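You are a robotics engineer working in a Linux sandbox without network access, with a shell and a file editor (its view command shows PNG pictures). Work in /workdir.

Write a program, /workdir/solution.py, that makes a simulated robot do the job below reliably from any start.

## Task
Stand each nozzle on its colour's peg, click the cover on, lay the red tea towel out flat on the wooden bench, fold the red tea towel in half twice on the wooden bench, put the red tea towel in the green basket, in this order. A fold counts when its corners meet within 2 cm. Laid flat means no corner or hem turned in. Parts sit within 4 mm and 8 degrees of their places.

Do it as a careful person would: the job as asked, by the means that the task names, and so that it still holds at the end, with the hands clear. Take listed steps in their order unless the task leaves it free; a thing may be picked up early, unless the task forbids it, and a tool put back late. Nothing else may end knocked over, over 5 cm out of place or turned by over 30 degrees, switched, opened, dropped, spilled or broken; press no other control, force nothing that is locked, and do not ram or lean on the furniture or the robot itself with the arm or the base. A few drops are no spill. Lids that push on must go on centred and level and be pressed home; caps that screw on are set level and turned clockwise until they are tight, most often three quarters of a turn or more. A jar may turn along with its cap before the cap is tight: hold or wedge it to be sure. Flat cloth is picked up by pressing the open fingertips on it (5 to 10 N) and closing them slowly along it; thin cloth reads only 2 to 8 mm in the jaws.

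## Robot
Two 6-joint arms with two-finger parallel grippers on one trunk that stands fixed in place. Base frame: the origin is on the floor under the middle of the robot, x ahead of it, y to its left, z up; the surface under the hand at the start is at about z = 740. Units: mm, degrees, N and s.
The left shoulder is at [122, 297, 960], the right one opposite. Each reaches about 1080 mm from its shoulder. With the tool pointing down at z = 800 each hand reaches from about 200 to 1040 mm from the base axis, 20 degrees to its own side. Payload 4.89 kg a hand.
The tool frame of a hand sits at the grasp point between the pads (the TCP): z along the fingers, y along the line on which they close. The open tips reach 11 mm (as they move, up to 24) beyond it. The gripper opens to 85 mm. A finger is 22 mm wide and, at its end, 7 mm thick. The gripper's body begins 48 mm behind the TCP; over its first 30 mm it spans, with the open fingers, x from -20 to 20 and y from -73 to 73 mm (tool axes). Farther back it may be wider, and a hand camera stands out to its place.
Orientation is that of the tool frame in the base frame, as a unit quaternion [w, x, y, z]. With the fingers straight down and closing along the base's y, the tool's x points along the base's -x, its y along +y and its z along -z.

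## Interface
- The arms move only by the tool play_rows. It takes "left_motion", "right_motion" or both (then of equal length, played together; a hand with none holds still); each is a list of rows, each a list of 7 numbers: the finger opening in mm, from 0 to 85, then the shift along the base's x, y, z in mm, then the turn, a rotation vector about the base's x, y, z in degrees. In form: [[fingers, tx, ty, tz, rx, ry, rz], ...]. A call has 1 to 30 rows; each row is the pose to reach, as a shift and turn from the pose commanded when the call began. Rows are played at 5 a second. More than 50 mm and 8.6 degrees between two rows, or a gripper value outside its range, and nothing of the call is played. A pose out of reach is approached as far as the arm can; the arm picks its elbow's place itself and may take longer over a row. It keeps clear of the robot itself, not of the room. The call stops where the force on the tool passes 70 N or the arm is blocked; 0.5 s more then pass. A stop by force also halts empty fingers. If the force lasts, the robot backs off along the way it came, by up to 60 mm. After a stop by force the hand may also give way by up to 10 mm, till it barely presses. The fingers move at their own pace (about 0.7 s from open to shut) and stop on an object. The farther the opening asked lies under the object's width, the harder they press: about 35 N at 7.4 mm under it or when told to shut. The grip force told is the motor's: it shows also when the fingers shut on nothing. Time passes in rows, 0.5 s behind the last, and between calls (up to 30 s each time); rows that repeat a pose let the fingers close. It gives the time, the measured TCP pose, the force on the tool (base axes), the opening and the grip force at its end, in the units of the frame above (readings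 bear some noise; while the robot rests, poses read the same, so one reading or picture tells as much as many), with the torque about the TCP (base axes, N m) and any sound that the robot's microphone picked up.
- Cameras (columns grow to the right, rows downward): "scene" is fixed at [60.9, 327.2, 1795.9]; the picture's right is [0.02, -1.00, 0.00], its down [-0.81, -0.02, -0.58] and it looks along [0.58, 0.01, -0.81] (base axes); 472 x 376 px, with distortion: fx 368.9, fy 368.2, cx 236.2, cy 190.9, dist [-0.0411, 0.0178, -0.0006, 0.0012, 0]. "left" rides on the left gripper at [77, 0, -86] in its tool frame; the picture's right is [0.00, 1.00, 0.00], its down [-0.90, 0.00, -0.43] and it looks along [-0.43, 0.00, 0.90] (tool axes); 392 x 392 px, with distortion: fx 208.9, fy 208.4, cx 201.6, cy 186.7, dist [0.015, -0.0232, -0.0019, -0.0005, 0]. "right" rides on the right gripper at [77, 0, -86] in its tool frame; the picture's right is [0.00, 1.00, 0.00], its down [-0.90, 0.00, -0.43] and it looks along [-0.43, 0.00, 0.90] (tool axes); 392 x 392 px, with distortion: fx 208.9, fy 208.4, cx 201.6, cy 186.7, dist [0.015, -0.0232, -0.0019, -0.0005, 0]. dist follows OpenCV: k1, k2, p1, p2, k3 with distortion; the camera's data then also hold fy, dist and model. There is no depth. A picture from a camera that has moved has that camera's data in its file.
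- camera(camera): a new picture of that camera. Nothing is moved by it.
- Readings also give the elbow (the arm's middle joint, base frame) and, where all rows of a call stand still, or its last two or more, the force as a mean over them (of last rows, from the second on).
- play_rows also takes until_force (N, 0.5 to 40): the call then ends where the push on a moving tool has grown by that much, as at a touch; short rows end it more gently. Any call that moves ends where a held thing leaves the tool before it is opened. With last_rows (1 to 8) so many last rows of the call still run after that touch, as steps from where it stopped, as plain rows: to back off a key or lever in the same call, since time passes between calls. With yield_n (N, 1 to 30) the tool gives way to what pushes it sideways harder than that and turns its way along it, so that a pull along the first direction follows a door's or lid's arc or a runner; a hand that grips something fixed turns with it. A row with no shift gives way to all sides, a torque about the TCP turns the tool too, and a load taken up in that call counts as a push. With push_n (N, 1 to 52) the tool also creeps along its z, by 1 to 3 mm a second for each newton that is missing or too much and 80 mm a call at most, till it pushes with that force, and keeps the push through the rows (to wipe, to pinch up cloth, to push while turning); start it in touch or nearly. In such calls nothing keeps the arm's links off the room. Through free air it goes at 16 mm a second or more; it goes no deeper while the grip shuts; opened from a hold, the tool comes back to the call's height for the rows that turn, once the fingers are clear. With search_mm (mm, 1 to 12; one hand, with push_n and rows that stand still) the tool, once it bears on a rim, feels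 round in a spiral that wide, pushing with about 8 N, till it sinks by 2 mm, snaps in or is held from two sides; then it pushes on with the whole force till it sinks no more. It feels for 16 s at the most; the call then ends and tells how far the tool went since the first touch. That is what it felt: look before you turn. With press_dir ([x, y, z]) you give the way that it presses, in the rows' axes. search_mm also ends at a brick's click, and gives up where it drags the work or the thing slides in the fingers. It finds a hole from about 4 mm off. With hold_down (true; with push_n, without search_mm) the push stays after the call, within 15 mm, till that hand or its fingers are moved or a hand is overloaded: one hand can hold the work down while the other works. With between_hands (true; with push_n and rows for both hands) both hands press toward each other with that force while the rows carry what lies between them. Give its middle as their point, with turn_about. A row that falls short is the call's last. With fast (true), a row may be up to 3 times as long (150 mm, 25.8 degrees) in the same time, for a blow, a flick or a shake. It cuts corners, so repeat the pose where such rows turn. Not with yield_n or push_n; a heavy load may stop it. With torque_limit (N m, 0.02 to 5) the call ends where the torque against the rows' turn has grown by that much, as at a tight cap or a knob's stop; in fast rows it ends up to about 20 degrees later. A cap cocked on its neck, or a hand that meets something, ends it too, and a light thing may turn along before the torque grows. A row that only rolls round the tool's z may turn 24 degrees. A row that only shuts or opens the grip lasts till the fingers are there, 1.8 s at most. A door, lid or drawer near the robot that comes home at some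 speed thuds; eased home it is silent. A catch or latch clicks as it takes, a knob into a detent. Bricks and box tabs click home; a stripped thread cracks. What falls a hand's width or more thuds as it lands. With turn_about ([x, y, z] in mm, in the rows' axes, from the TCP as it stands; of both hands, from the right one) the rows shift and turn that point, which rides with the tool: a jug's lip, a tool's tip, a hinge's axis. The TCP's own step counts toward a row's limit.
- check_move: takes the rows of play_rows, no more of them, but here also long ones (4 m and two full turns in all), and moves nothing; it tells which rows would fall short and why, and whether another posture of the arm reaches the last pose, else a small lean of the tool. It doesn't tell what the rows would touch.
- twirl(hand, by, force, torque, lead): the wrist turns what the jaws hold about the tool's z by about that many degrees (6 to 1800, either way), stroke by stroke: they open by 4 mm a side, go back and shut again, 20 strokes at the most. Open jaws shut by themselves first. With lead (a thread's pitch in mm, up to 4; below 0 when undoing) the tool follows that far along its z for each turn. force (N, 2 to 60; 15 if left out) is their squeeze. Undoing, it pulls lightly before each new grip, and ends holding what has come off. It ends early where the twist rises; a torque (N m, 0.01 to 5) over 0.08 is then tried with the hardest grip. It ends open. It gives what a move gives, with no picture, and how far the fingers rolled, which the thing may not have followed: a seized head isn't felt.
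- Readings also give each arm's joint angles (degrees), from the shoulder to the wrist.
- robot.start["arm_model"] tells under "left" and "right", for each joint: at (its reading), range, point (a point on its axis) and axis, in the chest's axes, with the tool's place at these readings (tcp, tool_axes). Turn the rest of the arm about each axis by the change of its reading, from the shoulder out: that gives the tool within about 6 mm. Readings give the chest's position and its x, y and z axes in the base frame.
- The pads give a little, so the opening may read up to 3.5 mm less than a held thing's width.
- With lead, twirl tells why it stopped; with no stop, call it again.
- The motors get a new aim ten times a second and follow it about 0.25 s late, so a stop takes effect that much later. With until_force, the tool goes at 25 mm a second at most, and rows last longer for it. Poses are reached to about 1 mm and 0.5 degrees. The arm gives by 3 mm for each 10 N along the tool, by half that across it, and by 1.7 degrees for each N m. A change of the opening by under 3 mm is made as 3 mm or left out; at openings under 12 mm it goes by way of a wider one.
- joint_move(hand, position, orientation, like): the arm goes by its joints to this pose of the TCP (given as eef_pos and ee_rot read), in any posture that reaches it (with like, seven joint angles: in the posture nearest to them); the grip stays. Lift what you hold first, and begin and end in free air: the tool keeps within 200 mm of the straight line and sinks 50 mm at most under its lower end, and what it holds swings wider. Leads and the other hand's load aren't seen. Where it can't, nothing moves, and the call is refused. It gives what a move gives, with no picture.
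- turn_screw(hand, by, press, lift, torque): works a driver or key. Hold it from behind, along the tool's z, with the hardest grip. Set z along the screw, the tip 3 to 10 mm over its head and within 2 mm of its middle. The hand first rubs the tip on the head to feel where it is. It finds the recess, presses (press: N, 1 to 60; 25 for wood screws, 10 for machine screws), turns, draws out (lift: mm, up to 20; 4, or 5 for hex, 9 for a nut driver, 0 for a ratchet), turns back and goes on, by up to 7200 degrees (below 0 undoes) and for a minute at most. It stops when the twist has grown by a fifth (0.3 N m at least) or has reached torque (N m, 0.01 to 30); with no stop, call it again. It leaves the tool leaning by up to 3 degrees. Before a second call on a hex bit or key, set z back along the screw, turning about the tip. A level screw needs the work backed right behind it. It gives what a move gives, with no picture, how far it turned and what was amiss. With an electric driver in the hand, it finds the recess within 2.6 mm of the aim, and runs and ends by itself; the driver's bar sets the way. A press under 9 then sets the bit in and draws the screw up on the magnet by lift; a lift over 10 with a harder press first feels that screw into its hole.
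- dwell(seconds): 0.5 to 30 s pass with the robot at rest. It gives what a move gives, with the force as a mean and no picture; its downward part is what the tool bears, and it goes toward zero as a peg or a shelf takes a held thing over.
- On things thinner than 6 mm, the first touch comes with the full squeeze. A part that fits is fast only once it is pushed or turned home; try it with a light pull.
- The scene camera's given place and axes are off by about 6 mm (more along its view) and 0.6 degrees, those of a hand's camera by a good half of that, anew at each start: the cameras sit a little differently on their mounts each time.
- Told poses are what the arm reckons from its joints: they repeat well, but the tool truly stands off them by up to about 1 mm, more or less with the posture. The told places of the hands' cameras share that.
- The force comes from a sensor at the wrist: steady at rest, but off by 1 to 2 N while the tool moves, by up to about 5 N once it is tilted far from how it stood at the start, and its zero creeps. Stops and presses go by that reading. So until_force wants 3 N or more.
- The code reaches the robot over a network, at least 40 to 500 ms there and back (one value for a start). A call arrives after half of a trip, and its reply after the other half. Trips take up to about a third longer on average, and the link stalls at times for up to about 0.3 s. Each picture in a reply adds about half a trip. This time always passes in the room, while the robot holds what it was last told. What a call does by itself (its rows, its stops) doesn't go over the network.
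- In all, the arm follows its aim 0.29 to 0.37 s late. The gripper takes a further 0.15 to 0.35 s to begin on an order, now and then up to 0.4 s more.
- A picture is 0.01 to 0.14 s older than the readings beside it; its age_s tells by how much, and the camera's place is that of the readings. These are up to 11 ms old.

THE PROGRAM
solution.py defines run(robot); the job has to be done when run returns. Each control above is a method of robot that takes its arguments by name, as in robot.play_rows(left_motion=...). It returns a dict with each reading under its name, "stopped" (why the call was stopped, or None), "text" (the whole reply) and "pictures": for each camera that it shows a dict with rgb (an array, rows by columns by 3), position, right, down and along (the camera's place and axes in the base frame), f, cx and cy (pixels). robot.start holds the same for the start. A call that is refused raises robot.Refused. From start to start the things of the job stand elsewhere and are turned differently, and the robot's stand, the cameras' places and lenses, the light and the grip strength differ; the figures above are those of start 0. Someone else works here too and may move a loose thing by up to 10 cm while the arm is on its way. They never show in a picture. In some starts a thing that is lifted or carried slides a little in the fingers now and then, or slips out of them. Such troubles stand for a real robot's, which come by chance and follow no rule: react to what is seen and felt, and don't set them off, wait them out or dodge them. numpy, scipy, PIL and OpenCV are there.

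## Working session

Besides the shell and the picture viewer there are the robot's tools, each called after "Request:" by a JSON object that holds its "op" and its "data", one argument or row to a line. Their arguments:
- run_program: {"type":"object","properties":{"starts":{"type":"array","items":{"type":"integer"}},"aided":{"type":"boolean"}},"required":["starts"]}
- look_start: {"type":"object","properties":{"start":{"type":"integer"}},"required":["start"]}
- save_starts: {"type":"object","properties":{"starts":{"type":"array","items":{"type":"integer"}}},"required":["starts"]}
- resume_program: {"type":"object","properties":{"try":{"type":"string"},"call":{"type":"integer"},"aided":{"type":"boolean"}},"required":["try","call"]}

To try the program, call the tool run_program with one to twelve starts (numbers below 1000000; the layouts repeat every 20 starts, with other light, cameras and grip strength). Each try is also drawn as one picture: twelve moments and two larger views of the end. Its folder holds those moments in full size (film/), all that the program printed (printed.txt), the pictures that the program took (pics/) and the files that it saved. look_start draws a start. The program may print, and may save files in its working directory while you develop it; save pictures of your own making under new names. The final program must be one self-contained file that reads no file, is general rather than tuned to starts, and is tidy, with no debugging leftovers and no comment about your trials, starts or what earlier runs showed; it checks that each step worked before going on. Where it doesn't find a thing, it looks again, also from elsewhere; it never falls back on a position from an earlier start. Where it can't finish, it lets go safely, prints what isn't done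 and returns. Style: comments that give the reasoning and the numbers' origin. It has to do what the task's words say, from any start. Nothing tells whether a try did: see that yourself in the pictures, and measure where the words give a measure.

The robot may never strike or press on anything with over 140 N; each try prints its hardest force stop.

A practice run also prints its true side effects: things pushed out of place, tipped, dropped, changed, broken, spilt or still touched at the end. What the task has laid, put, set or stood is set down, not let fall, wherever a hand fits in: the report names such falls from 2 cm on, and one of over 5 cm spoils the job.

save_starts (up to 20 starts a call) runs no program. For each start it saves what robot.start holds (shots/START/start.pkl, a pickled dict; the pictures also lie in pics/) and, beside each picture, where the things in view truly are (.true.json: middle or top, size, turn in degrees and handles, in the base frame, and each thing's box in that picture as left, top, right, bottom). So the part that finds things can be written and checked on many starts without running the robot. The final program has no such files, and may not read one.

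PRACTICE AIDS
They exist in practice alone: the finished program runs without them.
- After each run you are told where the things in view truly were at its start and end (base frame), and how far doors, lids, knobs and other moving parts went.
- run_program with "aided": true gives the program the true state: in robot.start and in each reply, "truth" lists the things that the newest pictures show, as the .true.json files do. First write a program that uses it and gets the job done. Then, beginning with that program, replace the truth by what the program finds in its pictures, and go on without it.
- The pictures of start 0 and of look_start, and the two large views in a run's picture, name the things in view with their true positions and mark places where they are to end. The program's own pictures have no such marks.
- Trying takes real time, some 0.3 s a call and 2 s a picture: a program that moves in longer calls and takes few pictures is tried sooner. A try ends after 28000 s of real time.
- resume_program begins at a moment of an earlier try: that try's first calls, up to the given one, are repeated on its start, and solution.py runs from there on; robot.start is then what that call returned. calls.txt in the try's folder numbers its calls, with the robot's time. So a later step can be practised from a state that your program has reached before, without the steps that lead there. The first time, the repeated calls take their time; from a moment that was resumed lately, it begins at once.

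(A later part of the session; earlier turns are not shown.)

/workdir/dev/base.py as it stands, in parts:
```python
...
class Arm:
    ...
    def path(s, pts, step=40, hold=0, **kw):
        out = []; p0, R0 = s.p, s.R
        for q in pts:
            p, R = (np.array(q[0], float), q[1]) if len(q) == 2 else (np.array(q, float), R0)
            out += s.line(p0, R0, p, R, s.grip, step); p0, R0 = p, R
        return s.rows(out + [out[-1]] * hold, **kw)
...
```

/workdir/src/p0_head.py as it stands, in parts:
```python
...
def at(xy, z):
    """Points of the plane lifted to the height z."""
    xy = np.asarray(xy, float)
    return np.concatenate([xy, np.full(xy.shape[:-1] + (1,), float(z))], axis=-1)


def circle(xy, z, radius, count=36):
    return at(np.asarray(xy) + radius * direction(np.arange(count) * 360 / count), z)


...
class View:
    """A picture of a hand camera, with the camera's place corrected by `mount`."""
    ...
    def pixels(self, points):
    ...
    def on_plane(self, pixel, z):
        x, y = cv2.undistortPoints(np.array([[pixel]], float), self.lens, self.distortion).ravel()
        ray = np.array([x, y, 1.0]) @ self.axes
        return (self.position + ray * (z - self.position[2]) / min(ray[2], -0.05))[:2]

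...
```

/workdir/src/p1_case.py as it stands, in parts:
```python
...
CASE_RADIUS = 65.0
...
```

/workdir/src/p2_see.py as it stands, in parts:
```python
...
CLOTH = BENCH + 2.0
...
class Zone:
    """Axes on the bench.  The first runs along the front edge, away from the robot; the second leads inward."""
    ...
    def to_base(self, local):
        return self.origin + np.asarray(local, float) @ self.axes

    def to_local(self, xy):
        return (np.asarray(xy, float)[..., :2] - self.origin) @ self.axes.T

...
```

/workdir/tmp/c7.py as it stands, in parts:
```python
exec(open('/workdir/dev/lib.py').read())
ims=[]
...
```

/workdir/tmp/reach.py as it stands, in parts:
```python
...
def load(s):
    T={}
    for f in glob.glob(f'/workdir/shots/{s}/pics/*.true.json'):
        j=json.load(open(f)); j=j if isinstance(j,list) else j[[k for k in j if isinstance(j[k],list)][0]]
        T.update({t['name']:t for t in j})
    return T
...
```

View /workdir/tmp/a.png

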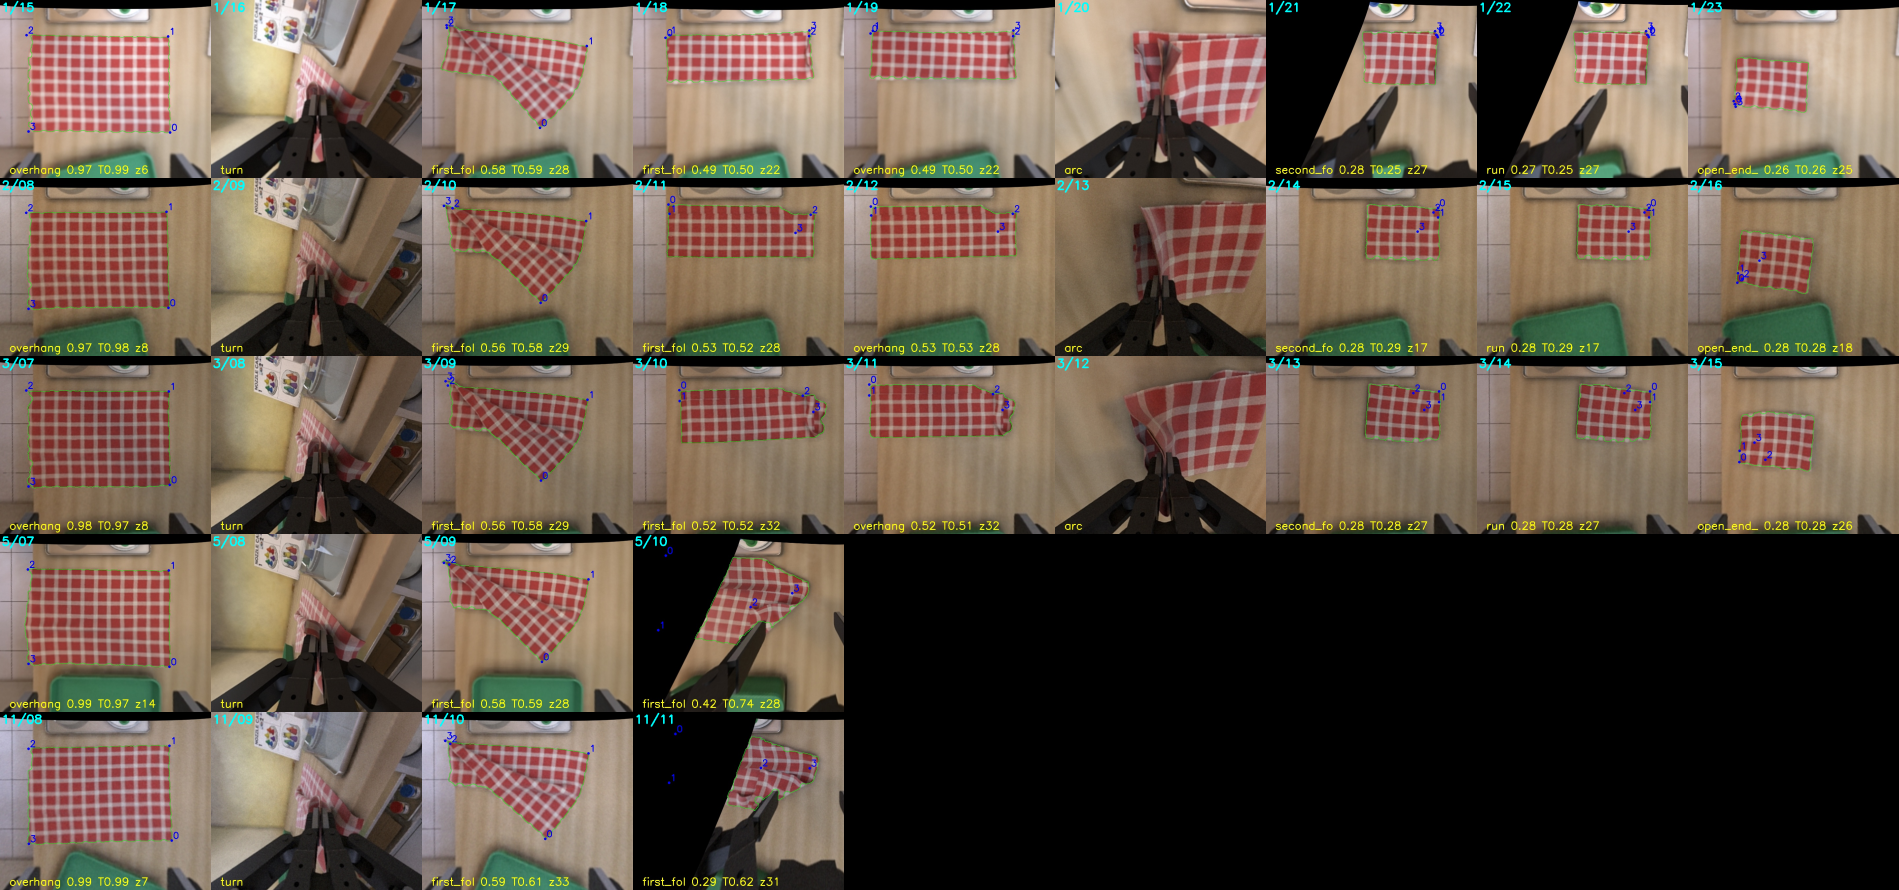

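```bash
cd /workdir && cat dev/f0.py; for i in 1 2 3 4 5 6 7 8 9 10; do echo "#### f$i"; cat dev/f$i.py; done; ls runs
```

```text
def scene_shot(arm, zone, tag):
    rep = arm.robot.camera(camera='scene'); p = rep['pictures']['scene']; T = {t['name']: t for t in rep.get('truth', [])}
    if tag in ('over', 'down'): trace(tag, T.get('towel basket', {}).get('top'), T.get('red tea towel', {}).get('own_corners'))
    v = View(p, np.zeros(6)); u, w = v.pixels(at(zone.to_base([170 if tag in ('over', 'down') else 0, 0]), 780)).astype(int)
    o = cv2.resize(p['rgb'][max(w - 75, 0):w + 75, max(u - 85, 0):u + 85, ::-1], (680, 600), interpolation=cv2.INTER_CUBIC)
    cv2.putText(o, tag, (28, 590), 0, 1.1, (0, 255, 255), 2)
    cv2.imwrite('v%02d.jpg' % _N[0], o); _N[0] += 1

def pinch_axes(arm, xy, axes, gap=PINCH_GAP, force=7):
    start = tool_at(xy, 8, axes) + (tip_reach(0) - tip_reach(gap)) * axes[:, 2]
    arm.travel(start, axes, CLEAR + 20, gap)
    gaps = [gap] * 4 + list(np.arange(gap - 7, 4, -7)) + [0] * 3
    arm.play([(opening, arm.commanded, axes) for opening in gaps], push_n=force, press_dir=[0, 0, -1])

def swing(arm, zone, spot, goal, a0, a1, H, end=8, shot=None, shape=(0, .15, .35, .55, .75, .9, 1), prof=(.15, .6, 1, 1, .7, .3, 0)):
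    rv = Rotation.from_matrix(a1 @ a0.T).as_rotvec()
    pts = []
    for s, h in zip(shape, prof):
        ax = Rotation.from_rotvec(rv * min(1, s / 0.8)).as_matrix() @ a0
        pts.append((tool_at(zone.to_base(spot + (goal - spot) * s), end + (H - end) * h, ax), ax))
    st = arm.move(*pts, step=20, rest=1)
    trace('swing', st, arm.gap, arm.position - pts[-1][0])
    if shot: scene_shot(arm, zone, shot)

def release(arm, gap=PINCH_GAP, back=0):
    here, axes = arm.commanded, arm.axes
    arm.play([(gap, here, axes)] * 4 + [(gap, here - axes[:, 2] * back * k + rise * UP, axes) for k, rise in ((.5, 4), (1, 15), (1, 40), (1, 80))])

def corner_move(arm, zone, spot, goal, close, yawturn=0, pitch=0, pitch_dir=None, H=80, gap=PINCH_GAP, end=8, lean=0, force=7, rgap=PINCH_GAP, back=0, tag=''):
    """close: local direction the fingers close along"""
    xy = zone.to_base(spot)
    yaw = arm.easy_yaw(xy, heading(close @ zone.axes) + 90)
    a0 = downward(yaw, lean)
    pinch_axes(arm, xy, a0, gap, force)
    back_dir = (unit(spot - goal) if pitch_dir is None else unit(pitch_dir)) @ zone.axes
    a1 = turned(at(left_of(back_dir), 0), -pitch) @ downward(yaw + yawturn)
    swing(arm, zone, spot, goal, a0, a1, H, end, 'held')
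    g = arm.gap
    release(arm, rgap, back)
    return see(arm, zone, '%s g%.1f' % (tag, g), [spot, goal])
def begin(robot):
    arm = Arm(robot, "left"); _ARM.append(arm); zone = true_zone(robot)
    return arm, zone

def side(zone, pitch, roll):
    """pitch 0: level, pointing into the bench, 90: down. roll 0: camera on the near side, -180: on the far side"""
    return turned(at(zone.axes[0], 0), pitch - 90) @ downward(heading(zone.axes[0])) @ turned(UP, roll)

def tips(zone, local, height, axes, back=0):
    return at(zone.to_base(local), BENCH + height) - (24 + back) * axes[:, 2], axes

def slide(arm, zone, spot, shift, turn=0, force=4, gap=85, yaw=None):
    xy = zone.to_base(spot); yaw = heading(zone.axes[1]) if yaw is None else yaw
    a0 = downward(yaw)
    arm.travel(at(xy, BENCH + 6 + tip_reach(gap)), a0, CLEAR + 20, gap)
    n = max(2, int(np.linalg.norm(shift) / 10)); p = arm.commanded
    arm.play([(gap, p, a0)] * 4 + [(gap, p + at(np.asarray(shift) @ zone.axes, 0) * s, downward(yaw + turn * s)) for s in np.arange(1, n + 1) / n] , push_n=force, press_dir=[0, 0, -1])
    arm.move((arm.commanded + 60 * UP, None), rest=0)

def to_front(arm, zone, a, roll, tilt=15, gap=60):
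    e = zone.edge
    arm.move(tips(zone, (a, e - 60), 200, side(zone, 90, 0)), tips(zone, (a, e - 60), 140, side(zone, 55, roll / 2)),
             tips(zone, (a, e - 70), 60, side(zone, tilt, roll)), gap=gap, rest=0)

def from_front(arm, zone, a, roll, tilt=15):
    e = zone.edge
    return arm.move(tips(zone, (a, e - 70), 60, side(zone, tilt, roll)), tips(zone, (a, e - 60), 140, side(zone, 55, roll / 2)), tips(zone, (a, e - 60), 200, side(zone, 90, 0)), rest=0)

def edge_grasp(arm, zone, a, roll, tilt=15, gap=60):
    to_front(arm, zone, a, roll, tilt, gap)
    ax = side(zone, tilt, roll); e = zone.edge
    st = arm.move(tips(zone, (a, e - 70), -3, ax), tips(zone, (a, e - 5), -1, ax), step=20)
    arm.play([(g, arm.commanded, ax) for g in (45, 30, 20, 10, 0, 0, 0)])
    trace('edge grasp', st, arm.gap, arm.force, arm.reply['left_joint angles'])

def page_turn(arm, zone, a0, a1, db=0, tilt=15, k=0.8, end=14, shot=True, turn=180):
    edge_grasp(arm, zone, a0, -turn, tilt)
    e = zone.edge; r = (a0 - a1) / 2; pts = []
    for th in np.radians(np.arange(15, 181, 15)):
        s = th / np.pi
        pts.append(tips(zone, ((a0 + a1) / 2 + r * np.cos(th), e - 5 + db * s), k * r * np.sin(th) + end * s, side(zone, tilt, -turn * (1 - s))))
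    st = arm.move(*pts, step=25)
    trace('turned', st, arm.gap, arm.force, arm.reply['left_joint angles'])
    if shot: scene_shot(arm, zone, 'held')
    ax = arm.axes; arm.grip(16)
    arm.move(tips(zone, (a1, e - 70), end, ax), step=15, rest=0)
    from_front(arm, zone, a1, 0, tilt)

def arc_fold(arm, zone, a0, goal, H, tilt=15, endpitch=100, end=8, shots=(), push=35, rgap=30, pitch_at=0.45):
    edge_grasp(arm, zone, a0, 0, tilt)
    p0 = np.array([a0, zone.edge - 5.]); goal = np.asarray(goal, float); pts = []
    for k, th in enumerate(np.radians(np.arange(15, 181, 15))):
        s = (1 - np.cos(th)) / 2
        pts.append(tips(zone, p0 + (goal - p0) * s, H * np.sin(th) + end * s, side(zone, tilt + (endpitch - tilt) * min(1, th / np.pi / pitch_at), 0)))
        if k in shots or k == 11:
            st = arm.move(*pts, step=25); pts = []
            trace('arc', st, arm.gap, arm.force, arm.reply['left_joint angles'])
            scene_shot(arm, zone, 'held')
    ax = arm.axes; arm.grip(rgap)
    arm.move(tips(zone, goal + [0, push], end + 4, ax), tips(zone, goal + [0, push], 100, ax), step=15, rest=0)

def hang_and_lay(arm, zone, a0, a1, tilt=15, top=445, pitch=80, far=170, shots=True):
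    edge_grasp(arm, zone, a0, 0, tilt); e = zone.edge
    P = lambda a, b, h, p: tips(zone, (a, b), h, side(zone, p, 0))
    st = arm.move(P(a0, e + 5, 30, tilt + 15), P(a0, e + 50, 100, 70), P(a1, e + 200, 280, pitch), P(a1, e + 280, top + 20, pitch), step=25, rest=3)
    trace('hang', st, arm.gap, arm.reply['left_joint angles'])
    if shots: scene_shot(arm, zone, 'hang')
    st = arm.move(P(a1, far + 30, top, pitch), step=20, rest=4)
    trace('hang2', st, arm.gap, arm.position, arm.reply['left_joint angles'])
    if shots: scene_shot(arm, zone, 'hang')
    st = arm.move(P(a1, far - 20, 390, pitch), P(a1, e + 60, 90, 60), P(a1, e + 10, 25, 25), P(a1, e - 5, 3, tilt), step=20)
    trace('laid', st, arm.gap)
    ax = arm.axes; arm.grip(24)
    arm.move(tips(zone, (a1, e - 70), 3, ax), step=15, rest=0)
    from_front(arm, zone, a1, 0, tilt)

def hang_and_drag(arm, zone, a0, a1, tilt=15, top=455, low=40, out=50, shots=True, endb=None, run_h=30):
    edge_grasp(arm, zone, a0, 0, tilt); e = zone.edge
    P = lambda a, b, h, p: tips(zone, (a, b), h, side(zone, p, 0))
    st = arm.move(P(a0, e + 5, 30, tilt + 20), P(a0, e + 30, 100, 90), P(a1, e + 60, 280, 90), P(a1, e + 40, top, 90), P(a1, e - out, top, 90), step=25, rest=3)
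    trace('hang', st, arm.gap, arm.reply['left_joint angles'])
    if shots: scene_shot(arm, zone, 'hang')
    endb = e - 22 + 430 - 20 if endb is None else endb
    st = arm.move(P(a1, e - out, low, 90), P(a1, e + 20, low, 90), P(a1, e + 100, run_h, 90), P(a1, endb - 30, run_h, 95), P(a1, endb, 6, 100), step=20)
    trace('laid', st, arm.gap)
    ax = arm.axes; arm.grip(24)
    arm.move(tips(zone, (a1, endb + 35), 10, ax), tips(zone, (a1, endb + 35), 100, ax), step=15, rest=0)

def slide2(arm, zone, spot, goal, yaw, turn=0, force=4, gap=85):
    xy = zone.to_base(spot); a0 = downward(yaw); shift = np.asarray(goal, float) - spot
    arm.travel(at(xy, BENCH + 12 + tip_reach(gap)), a0, CLEAR + 20, gap)
    arm.play([(gap, arm.commanded - 8 * UP, a0)] * 4, push_n=force, press_dir=[0, 0, -1])
    n = min(26, max(2, int(np.linalg.norm(shift) / 10), int(np.ceil(abs(turn) / 7)))); p = arm.commanded
    st = arm.play([(gap, p, a0)] * 2 + [(gap, p + at(shift @ zone.axes, 0) * s, downward(yaw + turn * s)) for s in np.arange(1, n + 1) / n] , push_n=force, press_dir=[0, 0, -1])
    trace('slide', st, arm.force, arm.position[2] - tip_reach(gap) - BENCH)
    arm.move((arm.commanded + 60 * UP, None), rest=0)

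def rect(t):
    (cx, cy), (w, h), ang = cv2.minAreaRect(t.outline.astype(np.float32))
    u = direction(ang if w > h else ang + 90); u = u * np.sign(u[1])
    return np.array([cx, cy]), u, max(w, h), min(w, h)

def skewed(L, pitch, skew):
    """jaws in the plane of cloth that runs along the heading L; camera on the near side"""
    return turned(at(left_of(direction(L)), 0), pitch) @ turned(UP, skew) @ turned(at(direction(L + 90), 0), -90) @ downward(L + 90)

def to_basket(arm, zone, a, skew=35, hang=200, pitch=30):
    bk = _T['towel basket']; p = np.array(bk['top'][:2]); L = left_of(direction(bk['yaw'])); L *= np.sign(L @ zone.axes[1]); h = heading(L)
    e = zone.edge; hb = heading(zone.axes[1]); ax = skewed(hb, 20, skew)
    to_front(arm, zone, a, 0, 30)
    st = arm.move(tips(zone, (a, e - 60), 0, ax), tips(zone, (a, e - 12), 4, ax), step=20)
    arm.play([(g, arm.commanded, ax) for g in (45, 30, 20, 10, 0, 0, 0)])
    trace('grasp', st, arm.gap, arm.force, arm.reply['left_joint angles'])
    T = lambda xy, z, ax: (at(xy, BENCH + z) - 24 * ax[:, 2], ax)
    up = skewed(hb, 50, skew); over = skewed(h, pitch, skew); end = skewed(h, 60, skew)
    st = arm.move(tips(zone, (a, e + 10), 50, up), tips(zone, (a, e + 130), 200, up), tips(zone, (a, e + 160), hang + 75, up), T(p + 90 * L, hang + 70, over), T(p + 105 * L, hang + 25, over), step=25, rest=5)
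    trace('over', st, arm.gap, arm.position - T(p + 105 * L, hang + 25, over)[0], arm.reply['left_joint angles']); scene_shot(arm, zone, 'over')
    st = arm.move(T(p + 90 * L, hang - 5, over), T(p + 50 * L, hang - 35, over), T(p - 70 * L, 55, end), T(p - 88 * L, 22, end), step=15)
    trace('down', st, arm.gap, arm.force, arm.reply['left_joint angles'])
    scene_shot(arm, zone, 'down'); arm.grip(24)
    arm.move((arm.commanded - 50 * end[:, 2], end), (arm.commanded - 50 * end[:, 2] + 120 * UP, end), step=15, rest=0)
    v = arm.look_down_on(p - 100 * zone.axes[0], BENCH + 200, heading(zone.axes[0]), gap=85, height=BENCH + 200)
    cv2.imwrite('v%02d.jpg' % _N[0], cv2.resize(v.rgb[:346, :, ::-1], (680, 600))); _N[0] += 1
    w = _T['red tea towel']; trace('BASKET', np.array(w['own_corners']) - [*p, 740], w['lies_open'], w['top_z'])
#### f1
def run(robot):
    arm, zone = begin(robot)
    t = see(arm, zone); c = true_corners(zone)
    # closing along the travel direction, near the corner
    t = corner_move(arm, zone, c[3] + [-22, 16], c[2] + [8, 16], np.array([1., 0]), pitch=45, tag='3-2')
    c = true_corners(zone)
    t = corner_move(arm, zone, t.pinch_spot(unit([1, 1])), c[1] + [8, -16], unit([1., -1]), yawturn=0, pitch=45, tag='0-1', lean=10)
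#### f2
def run(robot):
    arm, zone = begin(robot)
    for force, gap, spot in [(3, 32, (-105, 212-22)), (7, 32, (-90, 190)), (3, 20, (-30, -200)), (7, 20, (-60, 60)), (10, 50, (-60, -60))][2:] + [(2, 32, (-100, 190)), (7, 32, (-100, 190))]:
        spot = np.array(spot, float); xy = zone.to_base(spot)
        a0 = downward(heading(zone.axes[0]) - 45)
        pinch_axes(arm, xy, a0, gap, force)
        z0 = arm.position[2] - 740 - 24
        arm.move((tool_at(xy, 70, a0), a0), step=20)
        g = arm.gap; f = arm.force[2]
        rep = robot.camera(camera='scene'); w = [q for q in rep['truth'] if q['name'] == 'red tea towel'][0]
        trace('PINCH', force, gap, spot, 'z', z0, 'gap', g, 'f', f, [int(q[2] - 740) for q in w['own_corners']], w['top_z'] - 740)
        scene_shot(arm, zone, 'F%d G%d g%.1f' % (force, gap, g))
        arm.move((tool_at(xy, 8, a0), a0), step=20)
        release(arm)
        t = see(arm, zone, '', [spot])
#### f3
def run(robot):
    arm, zone = begin(robot)
    out = []
    for q in [(-110, -170), (-70, -60), (-40, 140)]:
        v = arm.look_down_on(zone.to_base(q) - 25 * zone.axes[0], 830, heading(zone.axes[0]), gap=85, height=880)
        out.append(cv2.resize(v.rgb[:250, 40:350, ::-1], None, fx=2, fy=2, interpolation=cv2.INTER_CUBIC))
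    cv2.imwrite('close.png', np.hstack(out))
#### f4
def run(robot):
    arm, zone = begin(robot)
    t = see(arm, zone); c = true_corners(zone)
    mid = (c[2] + c[3]) / 2; ang = heading(c[3] - c[2])
    slide(arm, zone, mid + [0, 70], [10 - mid[0], zone.edge - 35 - mid[1]], turn=ang)
    t = see(arm, zone, 'slid'); c = true_corners(zone)
    page_turn(arm, zone, c[3][0] - 20, c[2][0] + 20)
    t = see(arm, zone, 'turned'); c = true_corners(zone)
    t = corner_move(arm, zone, t.pinch_spot(unit([1, 1])), c[1] + [25, -16], unit([1., -1]), yawturn=0, pitch=60, tag='0-1', lean=10)
#### f5
def run(robot):
    arm, zone = begin(robot)
    t = see(arm, zone); c = true_corners(zone)
    arc_fold(arm, zone, (c[2][0] + c[3][0]) / 2, (c[0] + c[1]) / 2 - [0, 30], 200, shots=(5, 7, 9), endpitch=105, pitch_at=0.55)
    t = see(arm, zone, 'fold')
#### f6
def hand(arm):
    return np.rot90(arm.look().rgb[90:392, 90:310, ::-1], 1).copy()
def run(robot):
    arm, zone = begin(robot); out = []
    t = see(arm, zone); c = true_corners(zone); e = zone.edge
    to_front(arm, zone, 10, 0); ax = side(zone, 15, 0)
    for k, (a, out_by, push) in enumerate([(10, 5, -10), (10, 4, -5), (10, 4, 0)]):
        st = arm.move(tips(zone, (a, e - 70), -3, ax), tips(zone, (a, e - out_by), 0, ax), step=20, gap=60); row = [hand(arm)]
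        arm.play([(g, arm.commanded, ax) for g in (45, 30, 20, 10, 0, 0, 0)]); g0 = arm.gap; f = arm.force; row.append(hand(arm))
        arm.grip(0); g1 = arm.gap
        arm.move(tips(zone, (a, e - out_by + 10), 30, ax)); row.append(hand(arm))
        trace(st, g0, g1, arm.gap, f, true_corners(zone))
        arm.move(tips(zone, (a, e - out_by - push), 5, ax), step=10); arm.grip(30); row.append(hand(arm))
        out.append(np.hstack(row))
    cv2.imwrite('close.png', np.vstack(out))
#### f7
def run(robot):
    arm, zone = begin(robot)
    t = see(arm, zone); c = true_corners(zone)
    # shut fingertips drag the flap
    slide(arm, zone, c[0] + [8, -22], [-45, 0], force=2, gap=0, yaw=heading(zone.axes[0]))
    t = see(arm, zone, 'slide', [c[0] + [8, -22]]); c = true_corners(zone)
    spot = c[0] + [10, -30]
    pinch_axes(arm, zone.to_base(spot), downward(heading(zone.axes[0]) - 20), 40, 6)
    a0 = arm.axes
    swing(arm, zone, spot, c[1] + [15, -15], a0, a0, 25, 5, 'held'); g = arm.gap
    release(arm, 40)
    t = see(arm, zone, 'pinch %.1f' % g, [spot])
#### f8
def run(robot):
    arm, zone = begin(robot)
    t = see(arm, zone); c = true_corners(zone)
    page_turn(arm, zone, c[3][0] - 20, c[2][0] + 20 - 30, k=0.85, shot=False)
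    t = see(arm, zone, 'turned'); c = true_corners(zone)
    hang_and_drag(arm, zone, (c[2][0] + c[3][0]) / 2 + 70, -30)
    t = see(arm, zone, 'laid'); c = true_corners(zone)
#### f9
def run(robot):
    arm, zone = begin(robot)
    t = see(arm, zone); c = true_corners(zone)
    front = (c[0] + c[1]) / 2; far = (c[2] + c[3]) / 2; u = unit(far - front); n = -left_of(u)
    mid = front + 72 * n
    slide(arm, zone, mid + 70 * u, [-10 - mid[0], zone.edge - 22 - mid[1]], turn=heading(u) - 90)
    t = see(arm, zone, 'slid'); c = true_corners(zone)
    front = (c[0] + c[1]) / 2; far = (c[2] + c[3]) / 2
    arc_fold(arm, zone, front[0] + 72, far + [72, -18], 170, shots=(), endpitch=100, pitch_at=0.4, rgap=24, end=10)
    t = see(arm, zone, 'fold2')
#### f10
def run(robot):
    arm, zone = begin(robot)
    t = see(arm, zone); m, u, L, W = rect(t)
    slide2(arm, zone, m, [0, zone.edge - 32 + L / 2], heading(-left_of(u) @ zone.axes), turn=heading(u) - 90)
    t = see(arm, zone, 'slid'); m, u, L, W = rect(t); trace(m, L, W)
    to_basket(arm, zone, m[0])
002_start0
003_start0
004_start15
005_start15
006_start15
006_start3
006_start9
007_start15
008_start15
009_start15
010_start15
011_start10
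011_start12
011_start17
011_start3
011_start4
011_start7
012_start0
012_start11
012_start2
012_start5
013_start20
013_start25
013_start31
014_start10
014_start12
014_start14
014_start15
014_start17
014_start18
014_start3
014_start4
014_start6
014_start7
014_start8
014_start9
015_start6
016_start6
017_start6
018_start6
019_start6
020_start6
021_start6
022_start6
023_start6
024_start6
025_start6
026_start6
027_start6
028_start11
028_start16
028_start19
028_start2
028_start3
028_start4
028_start5
028_start6
029_start0
029_start1
029_start11
029_start2
029_start3
029_start5
030_start1
030_start11
030_start2
030_start3
030_start5
```

```bash
cd /workdir && for r in 016 017 018 019 020 021 022 023; do echo "== $r"; ls runs/${r}_start6/*.jpg 2>/dev/null | wc -l; cut -c1-220 runs/${r}_start6/trace.txt | head -14; done; cat dev/grid.py
```

```text
== 016
10
[351] PINCH 3 20 [ -30. -200.] z 2.70 gap 0.00 f -0.30 [14, 2, 8, 32] 38.00
[360] TOWEL  [[-161, 205], [-117, 212], [-145, -223], [-99, -168]] [14, 2, 8, 31] 0.46 38.00 0.46
[369] PINCH 7 20 [-60.  60.] z 1.70 gap 0.00 f -0.40 [12, 2, 7, 31] 37.00
[377] TOWEL  [[-156, 208], [-111, 209], [-145, -223], [-98, -167]] [9, 2, 7, 31] 0.47 37.00 0.46
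[387] PINCH 10 50 [-60. -60.] z 2.10 gap 2.00 f -0.60 [8, 1, 7, 38] 84.00
[395] TOWEL  [[-164, 167], [-115, 189], [-125, -225], [-101, -165]] [7, 2, 7, 36] 0.42 47.00 0.43
[405] PINCH 2 32 [-100.  190.] z 2.50 gap 0.00 f -0.90 [10, 2, 7, 36] 46.00
[413] TOWEL  [[-172, 172], [-125, 197], [-125, -225], [-101, -164]] [10, 2, 7, 36] 0.42 46.00 0.43
[427] PINCH 7 32 [-100.  190.] z 2.70 gap 0.00 f -0.40 [3, 1, 6, 36] 44.00
[436] TOWEL  [[-180, 177], [-133, 204], [-125, -224], [-101, -164]] [3, 1, 6, 36] 0.44 44.00 0.45
== 017
0
== 018
6
[292] TOWEL  [[152, 214], [-139, 224], [-159, -204], [129, -217]] [6, 2, 10, 1] 0.97 10.00 1.02
[305] TOWEL slid [[159, 166], [-135, 161], [-133, -254], [159, -254]] [6, 1, -27, -20] 0.94 6.00 0.96
[325] edge grasp None 8.00 [ 1.8 -3.6  1. ] [-57.8, 53.2, 0.0, 97.8, 111.2, 19.4, 138.5]
[332] turned None 2.00 [ 2.5 -4.7  0.6] [-66.7, 38.0, 0.0, 138.7, 123.2, 26.1, -56.4]
[342] TOWEL turned [[32, 152], [-115, 156], [-166, -253], [-137, -248]] [3, 1, -30, -2] 0.58 25.00 0.57
[359] swing None 2.40 [1.7 1.  7.8]
[366] TOWEL 0-1 g2.4 [[-98, 152], [-118, 159], [-156, -254], [-129, -243]] [3, 2, -28, 4] 0.49 32.00 0.49
== 019
5
[307] TOWEL  [[159, 166], [-135, 161], [-133, -254], [159, -254]] [6, 1, -27, -20] 0.94 6.00 0.96
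[323] edge grasp None 7.20 [-2.2 -0.5  2.5] [-61.3, 45.6, 0.0, 118.8, 117.6, 21.8, -49.1]
[326] arc None 1.60 [ 0.  -0.4 -0.4] [-31.2, 25.1, 0.0, 113.0, 143.0, 71.3, 14.9]
[329] arc None 1.60 [-0.5  0.6 -0.8] [-11.6, 36.7, 0.0, 86.1, 122.7, 90.0, 33.3]
[332] arc None 1.60 [-1.8  1.   5.9] [-3.0, 54.5, 0.0, 64.6, 119.0, 90.1, 42.0]
[341] TOWEL fold [[159, 173], [-135, 168], [-79, 37], [60, 21]] [5, 1, 7, 6] 0.48 28.00 0.48
== 020
6
[307] TOWEL  [[159, 166], [-135, 161], [-133, -254], [159, -254]] [6, 1, -27, -20] 0.94 6.00 0.96
[323] edge grasp None 8.40 [-3.2  0.7  0.8] [-61.2, 45.4, 0.0, 119.1, 119.0, 22.0, -47.8]
[324] arc stopped in row 5 (left hand): the held thing left the tool; the commanded pose is now the measured one 0.00 [ 1.1 -2.5  0.2] [-55.1, 28.2, 0.0, 124.2, 138.0, 35.5, -17.5]
[329] arc None 0.00 [-0.3  0.6 -0.6] [-4.3, 42.2, 0.0, 59.9, 92.3, 101.3, 42.0]
[331] arc None 0.00 [-0.7  0.6 -0.2] [-0.7, 53.8, 0.0, 49.2, 92.5, 100.7, 45.1]
[334] arc None 0.00 [-0.4  0.7 -0.2] [0.5, 62.1, 0.0, 48.0, 99.4, 100.5, 46.3]
[341] TOWEL fold [[159, 165], [-135, 161], [-133, -257], [157, -253]] [6, 1, -27, -24] 0.94 6.00 0.95
== 021
1
[307] TOWEL  [[159, 166], [-135, 161], [-133, -254], [159, -254]] [6, 1, -27, -20] 0.94 6.00 0.96
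[322] None 2.80 2.80 2.40 [-3.3  0.   3. ] [[ 158.9  160.7]
 [-135.9  154.3]
 [ -92.8 -262.1]
 [ 139.1 -249.4]]
[338] None 3.20 3.20 2.40 [-2.7 -1.7 22.9] [[ 156.8  160. ]
 [-136.7  149.4]
 [ -88.6 -259.3]
 [ 139.1 -252.2]]
[357] None 3.20 3.20 2.80 [-3.1  0.3  6. ] [[ 156.1  157.9]
 [-137.4  144.4]
 [ -82.9 -256.5]
 [ 141.9 -249.4]]
== 022
4
[344] TOWEL  [[32, 152], [-115, 156], [-166, -253], [-137, -248]] [3, 1, -30, -2] 0.58 25.00 0.58
[354] TOWEL slide [[-12, 155], [-151, 135], [-157, -252], [-131, -252]] [3, 2, -43, -8] 0.57 24.00 0.56
[365] swing None 1.60 [0.2 0.1 0. ]
[372] TOWEL pinch 1.6 [[-117, 114], [-180, 133], [-140, -266], [-118, -245]] [2, 12, -31, 6] 0.49 36.00 0.50
== 023
6
[292] TOWEL  [[152, 214], [-139, 224], [-159, -204], [129, -217]] [6, 2, 10, 1] 0.97 10.00 1.02
[305] TOWEL slid [[157, 180], [-136, 174], [-132, -259], [160, -252]] [6, 1, -2, -3] 0.98 7.00 1.01
[320] edge grasp None 1.60 [ 0.3 -2.2  5.3] [-57.8, 53.2, 0.0, 97.4, 110.4, 19.5, 138.1]
[327] turned None 1.60 [ 2.7 -4.1  0.7] [-66.7, 38.2, 0.0, 138.3, 122.2, 26.0, -57.3]
[337] TOWEL turned [[163, 50], [-106, 164], [-162, -259], [-135, -254]] [4, 1, -20, 14] 0.64 32.00 0.65
[352] edge grasp None 3.60 [-4.5  1.6  4.2] [-65.0, 41.5, 0.0, 132.9, 122.8, 25.0, -54.5]
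[359] hang None 3.20 [-9.2, 24.8, 0.0, 49.0, 79.9, 81.8, 36.6]
[362] hang2 None 3.20 [ 853.2  266.3 1210.5] [-0.7, 53.7, 0.0, 1.2, 61.8, 83.1, 44.6]
[371] laid None 3.20
[381] TOWEL laid [[-52, 164], [-106, 125], [-91, -260], [-72, -259]] [1, 1, -6, 32] 0.49 32.00 0.51
"usage: grid.py run scale sel [starts]  -> tmp/a.png; one row per start; sel is a python slice or list of view numbers"
import sys,glob,cv2,numpy as np,os
run,scale,sel=sys.argv[1],float(sys.argv[2]),sys.argv[3]
ds=sorted(glob.glob(f'/workdir/runs/{run}_start*'),key=lambda d:int(d.split('start')[-1]))
if len(sys.argv)>4 and sys.argv[4]!='all': ds=[d for d in ds if d.split('start')[-1] in sys.argv[4].split(',')]
wrapn=int(sys.argv[5]) if len(sys.argv)>5 else 0
rows=[]
for d in ds:
    fs=sorted(glob.glob(d+'/v*.jpg')); fs=list(np.atleast_1d(eval('np.array(fs)['+sel+']'))) if fs else []
    ims=[]
    for f in fs:
        im=cv2.imread(f)[20:,20:-10]; cv2.putText(im,d.split('start')[-1]+'/'+os.path.basename(f)[1:3],(5,34),0,1.2,(255,255,0),3)
        ims.append(cv2.resize(im,None,fx=scale,fy=scale,interpolation=cv2.INTER_AREA))
    rows.append(ims)
if wrapn:
    al=[i for r in rows for i in r]; rows=[al[i:i+wrapn] for i in range(0,len(al),wrapn)]
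h,w=[i for r in rows for i in r][0].shape[:2]; M=np.zeros((h*len(rows),w*max(map(len,rows)),3),np.uint8)
for y,r in enumerate(rows):
    for x,i in enumerate(r): M[y*h:y*h+h,x*w:x*w+w]=i
cv2.imwrite('/workdir/tmp/a.png',M); print(M.shape)cut: runs/017_start6/trace.txt: No such file or directory
```

```bash
cd /workdir && python3 dev/grid.py 019 0.55 : 
```

```text
(319, 1790, 3)
```

View /workdir/tmp/a.png

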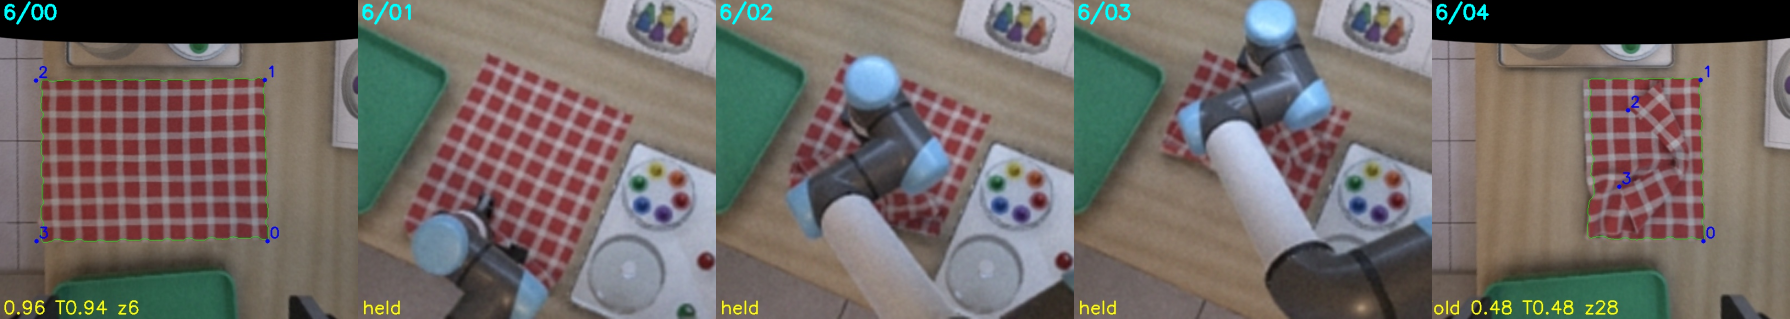

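```bash
cd /workdir && cat dev/layouts.py dev/kin.py; python3 dev/layouts.py 2>&1 | head -40; cat tmp/reach.py
```

```text
import json,numpy as np,cv2,sys
sys.path.insert(0,'dev'); from mont import mont
S2=.5**.5
def T(s):
    t={}
    for c in ['scene','left','right']:
        for x in json.load(open(f'/workdir/shots/{s}/pics/000_{c}.true.json'))['things']: t[x['name']]=x
    return t
def rect(x):
    c=np.array((x.get('top') or x['centre'])[:2]); y=np.radians(x['yaw']); u=np.array([np.cos(y),np.sin(y)]); v=np.array([-u[1],u[0]])
    return np.array([c+i*u*x['size'][0]/2+j*v*x['size'][1]/2 for i,j in [(1,1),(1,-1),(-1,-1),(-1,1)]])
if __name__=='__main__':
  ims=[]
  for s in range(20):
    t=T(s); c=np.array(t['wooden bench']['top'][:2])
    ab=lambda p:np.stack([(p-c)[...,0]+(p-c)[...,1],(p-c)[...,0]-(p-c)[...,1]],-1)*S2
    px=lambda p:((ab(np.array(p,float))*[-1,-1]+[620,420])*0.36).astype(np.int32)
    im=np.full((310,450,3),255,np.uint8)
    for n,col in [('wooden bench',(0,0,0)),('nozzle tray',(128,128,128)),('towel basket',(0,160,0)),('nozzle leaflet',(255,0,0))]:
        if n in t: cv2.polylines(im,[px(rect(t[n]))],True,col,1)
    for r,col in [(900,(0,0,255)),(1000,(0,160,255)),(1060,(0,220,255))]: cv2.circle(im,tuple(px([60,420]).tolist()),int(r*.36),col,1)
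    cv2.circle(im,tuple(px([60,-420]).tolist()),int(1060*.36),(255,0,255),1)
    cv2.polylines(im,[px([c+np.array([a+b,a-b])*S2 for a,b in [(-180,-385),(115,-385),(115,50),(-180,50)]])],True,(0,0,150),2)
    if 'towel basket' in t:
        k=ab(rect(t['towel basket'])); print(s,'basket',ab(np.array(t['towel basket']['top'][:2])).round(),t['towel basket']['yaw'],'min a',k[:,0].min().round(),'at b',k[k[:,0].argmin(),1].round(),'dist',np.hypot(*(np.array(t['towel basket']['top'][:2])-[60,420])).round(),'base',ab(np.array([60,420])).round())
    ims.append(im)
  mont(ims,'tmp/a.png',4,1,None)
import pickle,numpy as np
from scipy.spatial.transform import Rotation as R
st=pickle.load(open('/workdir/shots/0/start.pkl','rb'))
M=st['arm_model']['left']
def fk(q,M=M,pts=False):
    T=np.eye(4); P=[]
    for i in range(len(M['axis'])):
        r=R.from_rotvec(np.array(M['axis'][i])*(q[i]-M['at'][i]),degrees=True).as_matrix(); p=np.array(M['point'][i],float)
        P.append(T[:3,:3]@p+T[:3,3]+[0,0,960])
        S=np.eye(4); S[:3,:3]=r; S[:3,3]=p-r@p; T=T@S
    p=T[:3,:3]@np.array(M['tcp'])+T[:3,3]+[0,0,960]; A=T[:3,:3]@np.array(M['tool_axes']).T
    return (p,A,np.array(P)) if pts else (p,A)
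if False:
    for k in M: print(k,np.round(M[k],2).tolist())
from scipy.optimize import least_squares
def ik(p,A,q0):
    idx=[0,1,3,4,5,6]
    def full(x):
        q=np.zeros(7); q[idx]=x; return q
    def res(x):
        pp,AA=fk(full(x)); return np.r_[pp-p,R.from_matrix(AA@A.T).as_rotvec(degrees=True)*5,(x-q0[idx])*0.003]
    r=least_squares(res,q0[idx]); return full(r.x),np.linalg.norm(r.fun[:6])
def margin(p,A):
    "mm of reach to spare for the left arm (analytic, elbow-up, joint 5 > 0)"
    w=p-241.9*A[:,2]-np.array([60,420,960.]); r=np.hypot(w[0],w[1]); h=np.arctan2(w[1],w[0])+np.arcsin(min(1,127/r))
    e=np.array([np.cos(h),np.sin(h),0]); n=np.array([-e[1],e[0],0])
    j5=np.cross(A[:,2],n); j5/=np.linalg.norm(j5); w1=w-100*j5
    return 832-np.hypot(w1@e,w1[2])
0 basket [ 308. -182.] -162.0 min a 152.0 at b -105.0 dist 953.0 base [-521. -653.]
1 basket [ 321. -181.] -147.0 min a 190.0 at b -67.0 dist 1017.0 base [-520. -752.]
2 basket [ 247. -211.] -145.0 min a 120.0 at b -93.0 dist 932.0 base [-621. -553.]
3 basket [ 368. -168.] -139.0 min a 255.0 at b -36.0 dist 1013.0 base [-521. -653.]
4 basket [ 366. -186.] -127.0 min a 243.0 at b -309.0 dist 1002.0 base [-521. -653.]
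5 basket [ 274. -183.] -133.0 min a 165.0 at b -318.0 dist 937.0 base [-471. -752.]
6 basket [ 277. -209.] -139.0 min a 164.0 at b -78.0 dist 913.0 base [-521. -653.]
7 basket [ 356. -170.] -125.0 min a 230.0 at b -289.0 dist 1002.0 base [-521. -653.]
8 basket [ 288. -217.] -127.0 min a 165.0 at b -340.0 dist 919.0 base [-521. -653.]
9 basket [ 330. -193.] -111.0 min a 179.0 at b -278.0 dist 968.0 base [-521. -653.]
10 basket [ 345. -171.] -152.0 min a 205.0 at b -69.0 dist 991.0 base [-521. -653.]
11 basket [ 245. -184.] -111.0 min a 93.0 at b -269.0 dist 1009.0 base [-621. -703.]
12 basket [ 319. -168.] -123.0 min a 188.0 at b -282.0 dist 970.0 base [-521. -653.]
13 basket [ 311. -197.] -139.0 min a 198.0 at b -65.0 dist 1017.0 base [-621. -602.]
15 basket [ 282. -185.] -140.0 min a 166.0 at b -55.0 dist 930.0 base [-521. -653.]
16 basket [ 263. -195.] -119.0 min a 125.0 at b -300.0 dist 995.0 base [-620. -653.]
17 basket [ 309. -217.] -133.0 min a 200.0 at b -352.0 dist 937.0 base [-521. -653.]
18 basket [ 306. -187.] -159.0 min a 155.0 at b -103.0 dist 949.0 base [-521. -653.]
19 basket [ 231. -217.] -129.0 min a 113.0 at b -344.0 dist 923.0 base [-520. -752.]
import pickle,json,glob,numpy as np
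A=np.array([.7071,.7071]);B=np.array([.7071,-.7071])
def load(s):
    T={}
    for f in glob.glob(f'/workdir/shots/{s}/pics/*.true.json'):
        j=json.load(open(f)); j=j if isinstance(j,list) else j[[k for k in j if isinstance(j[k],list)][0]]
        T.update({t['name']:t for t in j})
    return T
if __name__=='__main__':
  for s in range(20):
    T=load(s); c=np.array(T['wooden bench']['top'][:2]); bk=T.get('towel basket')
    if not bk: print(s,list(T)); continue
    p=np.array(bk['top'][:2]); y=np.radians(bk['yaw']); L=np.array([-np.sin(y),np.cos(y)]); L*=np.sign(L@B); base=np.array([60,420])
    rad=(p-base)/np.linalg.norm(p-base)
    print(s,'ab',int((p-c)@A),int((p-c)@B),'long axis from b toward a %.0f'%np.degrees(np.arctan2(L@A,L@B)),'from radial %.0f'%np.degrees(np.arccos(L@rad)),'r',[int(np.linalg.norm(p+k*L-base)) for k in(-90,0,100)])
  print(bk,T.get('green basket'))
```

View /workdir/start0/pics/000_scene.png

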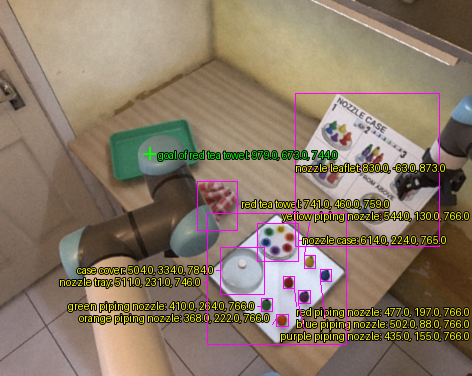

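```bash
cd /workdir && ls -la --time-style=full-iso runs/030_start1 | awk '{print $7,$9}' | sort | sed -n '2p;3p;$p'; ls -la --time-style=full-iso runs/030_start*/trace.txt | awk '{print $7,$9}'; cat > dev/zoom.py <<'E'
"usage: zoom.py scale a0 a1 b0 b1 percol run/start/view ... : plan crops at full detail"
import sys,pickle,cv2,numpy as np
sys.path.insert(0,'/workdir/dev')
exec(open('/workdir/src/p0_head.py').read()); trace=lambda *a:None; CASE_RADIUS=70
exec(open('/workdir/src/p2_see.py').read())
s=float(sys.argv[1]); a0,a1,b0,b1,n=map(int,sys.argv[2:7]); ims=[]
for it in sys.argv[7:]:
    r,st,v=it.split('/'); d=pickle.load(open(f'/workdir/runs/{r}_start{st}/v{int(v):02d}.pkl','rb'))
    view=View(d['picture'],d['mount'])
    if 'zone' in d:
        z=Zone(*d['zone']); g=np.stack(np.meshgrid(np.arange(a0,a1,1/s),np.arange(b0,b1,1/s),indexing='ij'),-1)
        w=view.pixels(at(z.to_base(g),CLOTH)).astype(np.float32); im=cv2.remap(view.rgb,w[...,0],w[...,1],cv2.INTER_CUBIC)[:,:,::-1].copy()
        t=d['truth'].get('red tea towel')
        if t:
            for i,q in enumerate(t['own_corners']):
                q=z.to_local(view.on_plane(view.pixels(q),CLOTH)); p=(int((q[1]-b0)*s),int((q[0]-a0)*s)); cv2.circle(im,p,2,(255,0,0),-1); cv2.putText(im,str(i),(p[0]+3,p[1]),0,.5,(255,0,0),1)
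    else:
        im=cv2.resize(view.rgb[:,:,::-1],(int((b1-b0)*s),int((a1-a0)*s)),interpolation=cv2.INTER_CUBIC)
    im=cv2.resize(im,(int((b1-b0)*s),int((a1-a0)*s)))
    cv2.putText(im,it+' '+d['tag'],(3,14),0,.5,(0,255,255),1); ims.append(im)
while len(ims)%n: ims.append(ims[0]*0)
M=np.vstack([np.hstack(ims[i:i+n]) for i in range(0,len(ims),n)]); cv2.imwrite('/workdir/tmp/a.png',M); print(M.shape)
E
python3 dev/zoom.py 1.1 -210 160 -60 490 3 030/1/17 030/2/10 030/11/10 030/1/18 030/2/11 030/3/10
```

```text
00:00:00.000000000 calls.txt
00:00:00.000000000 film.png
04:04:30.967740536 .
04:04:15.415739880 runs/030_start1/trace.txt
03:57:53.023723752 runs/030_start11/trace.txt
04:03:17.823556997 runs/030_start2/trace.txt
04:02:45.503945190 runs/030_start3/trace.txt
03:57:50.739723655 runs/030_start5/trace.txt
(814, 1815, 3)
```

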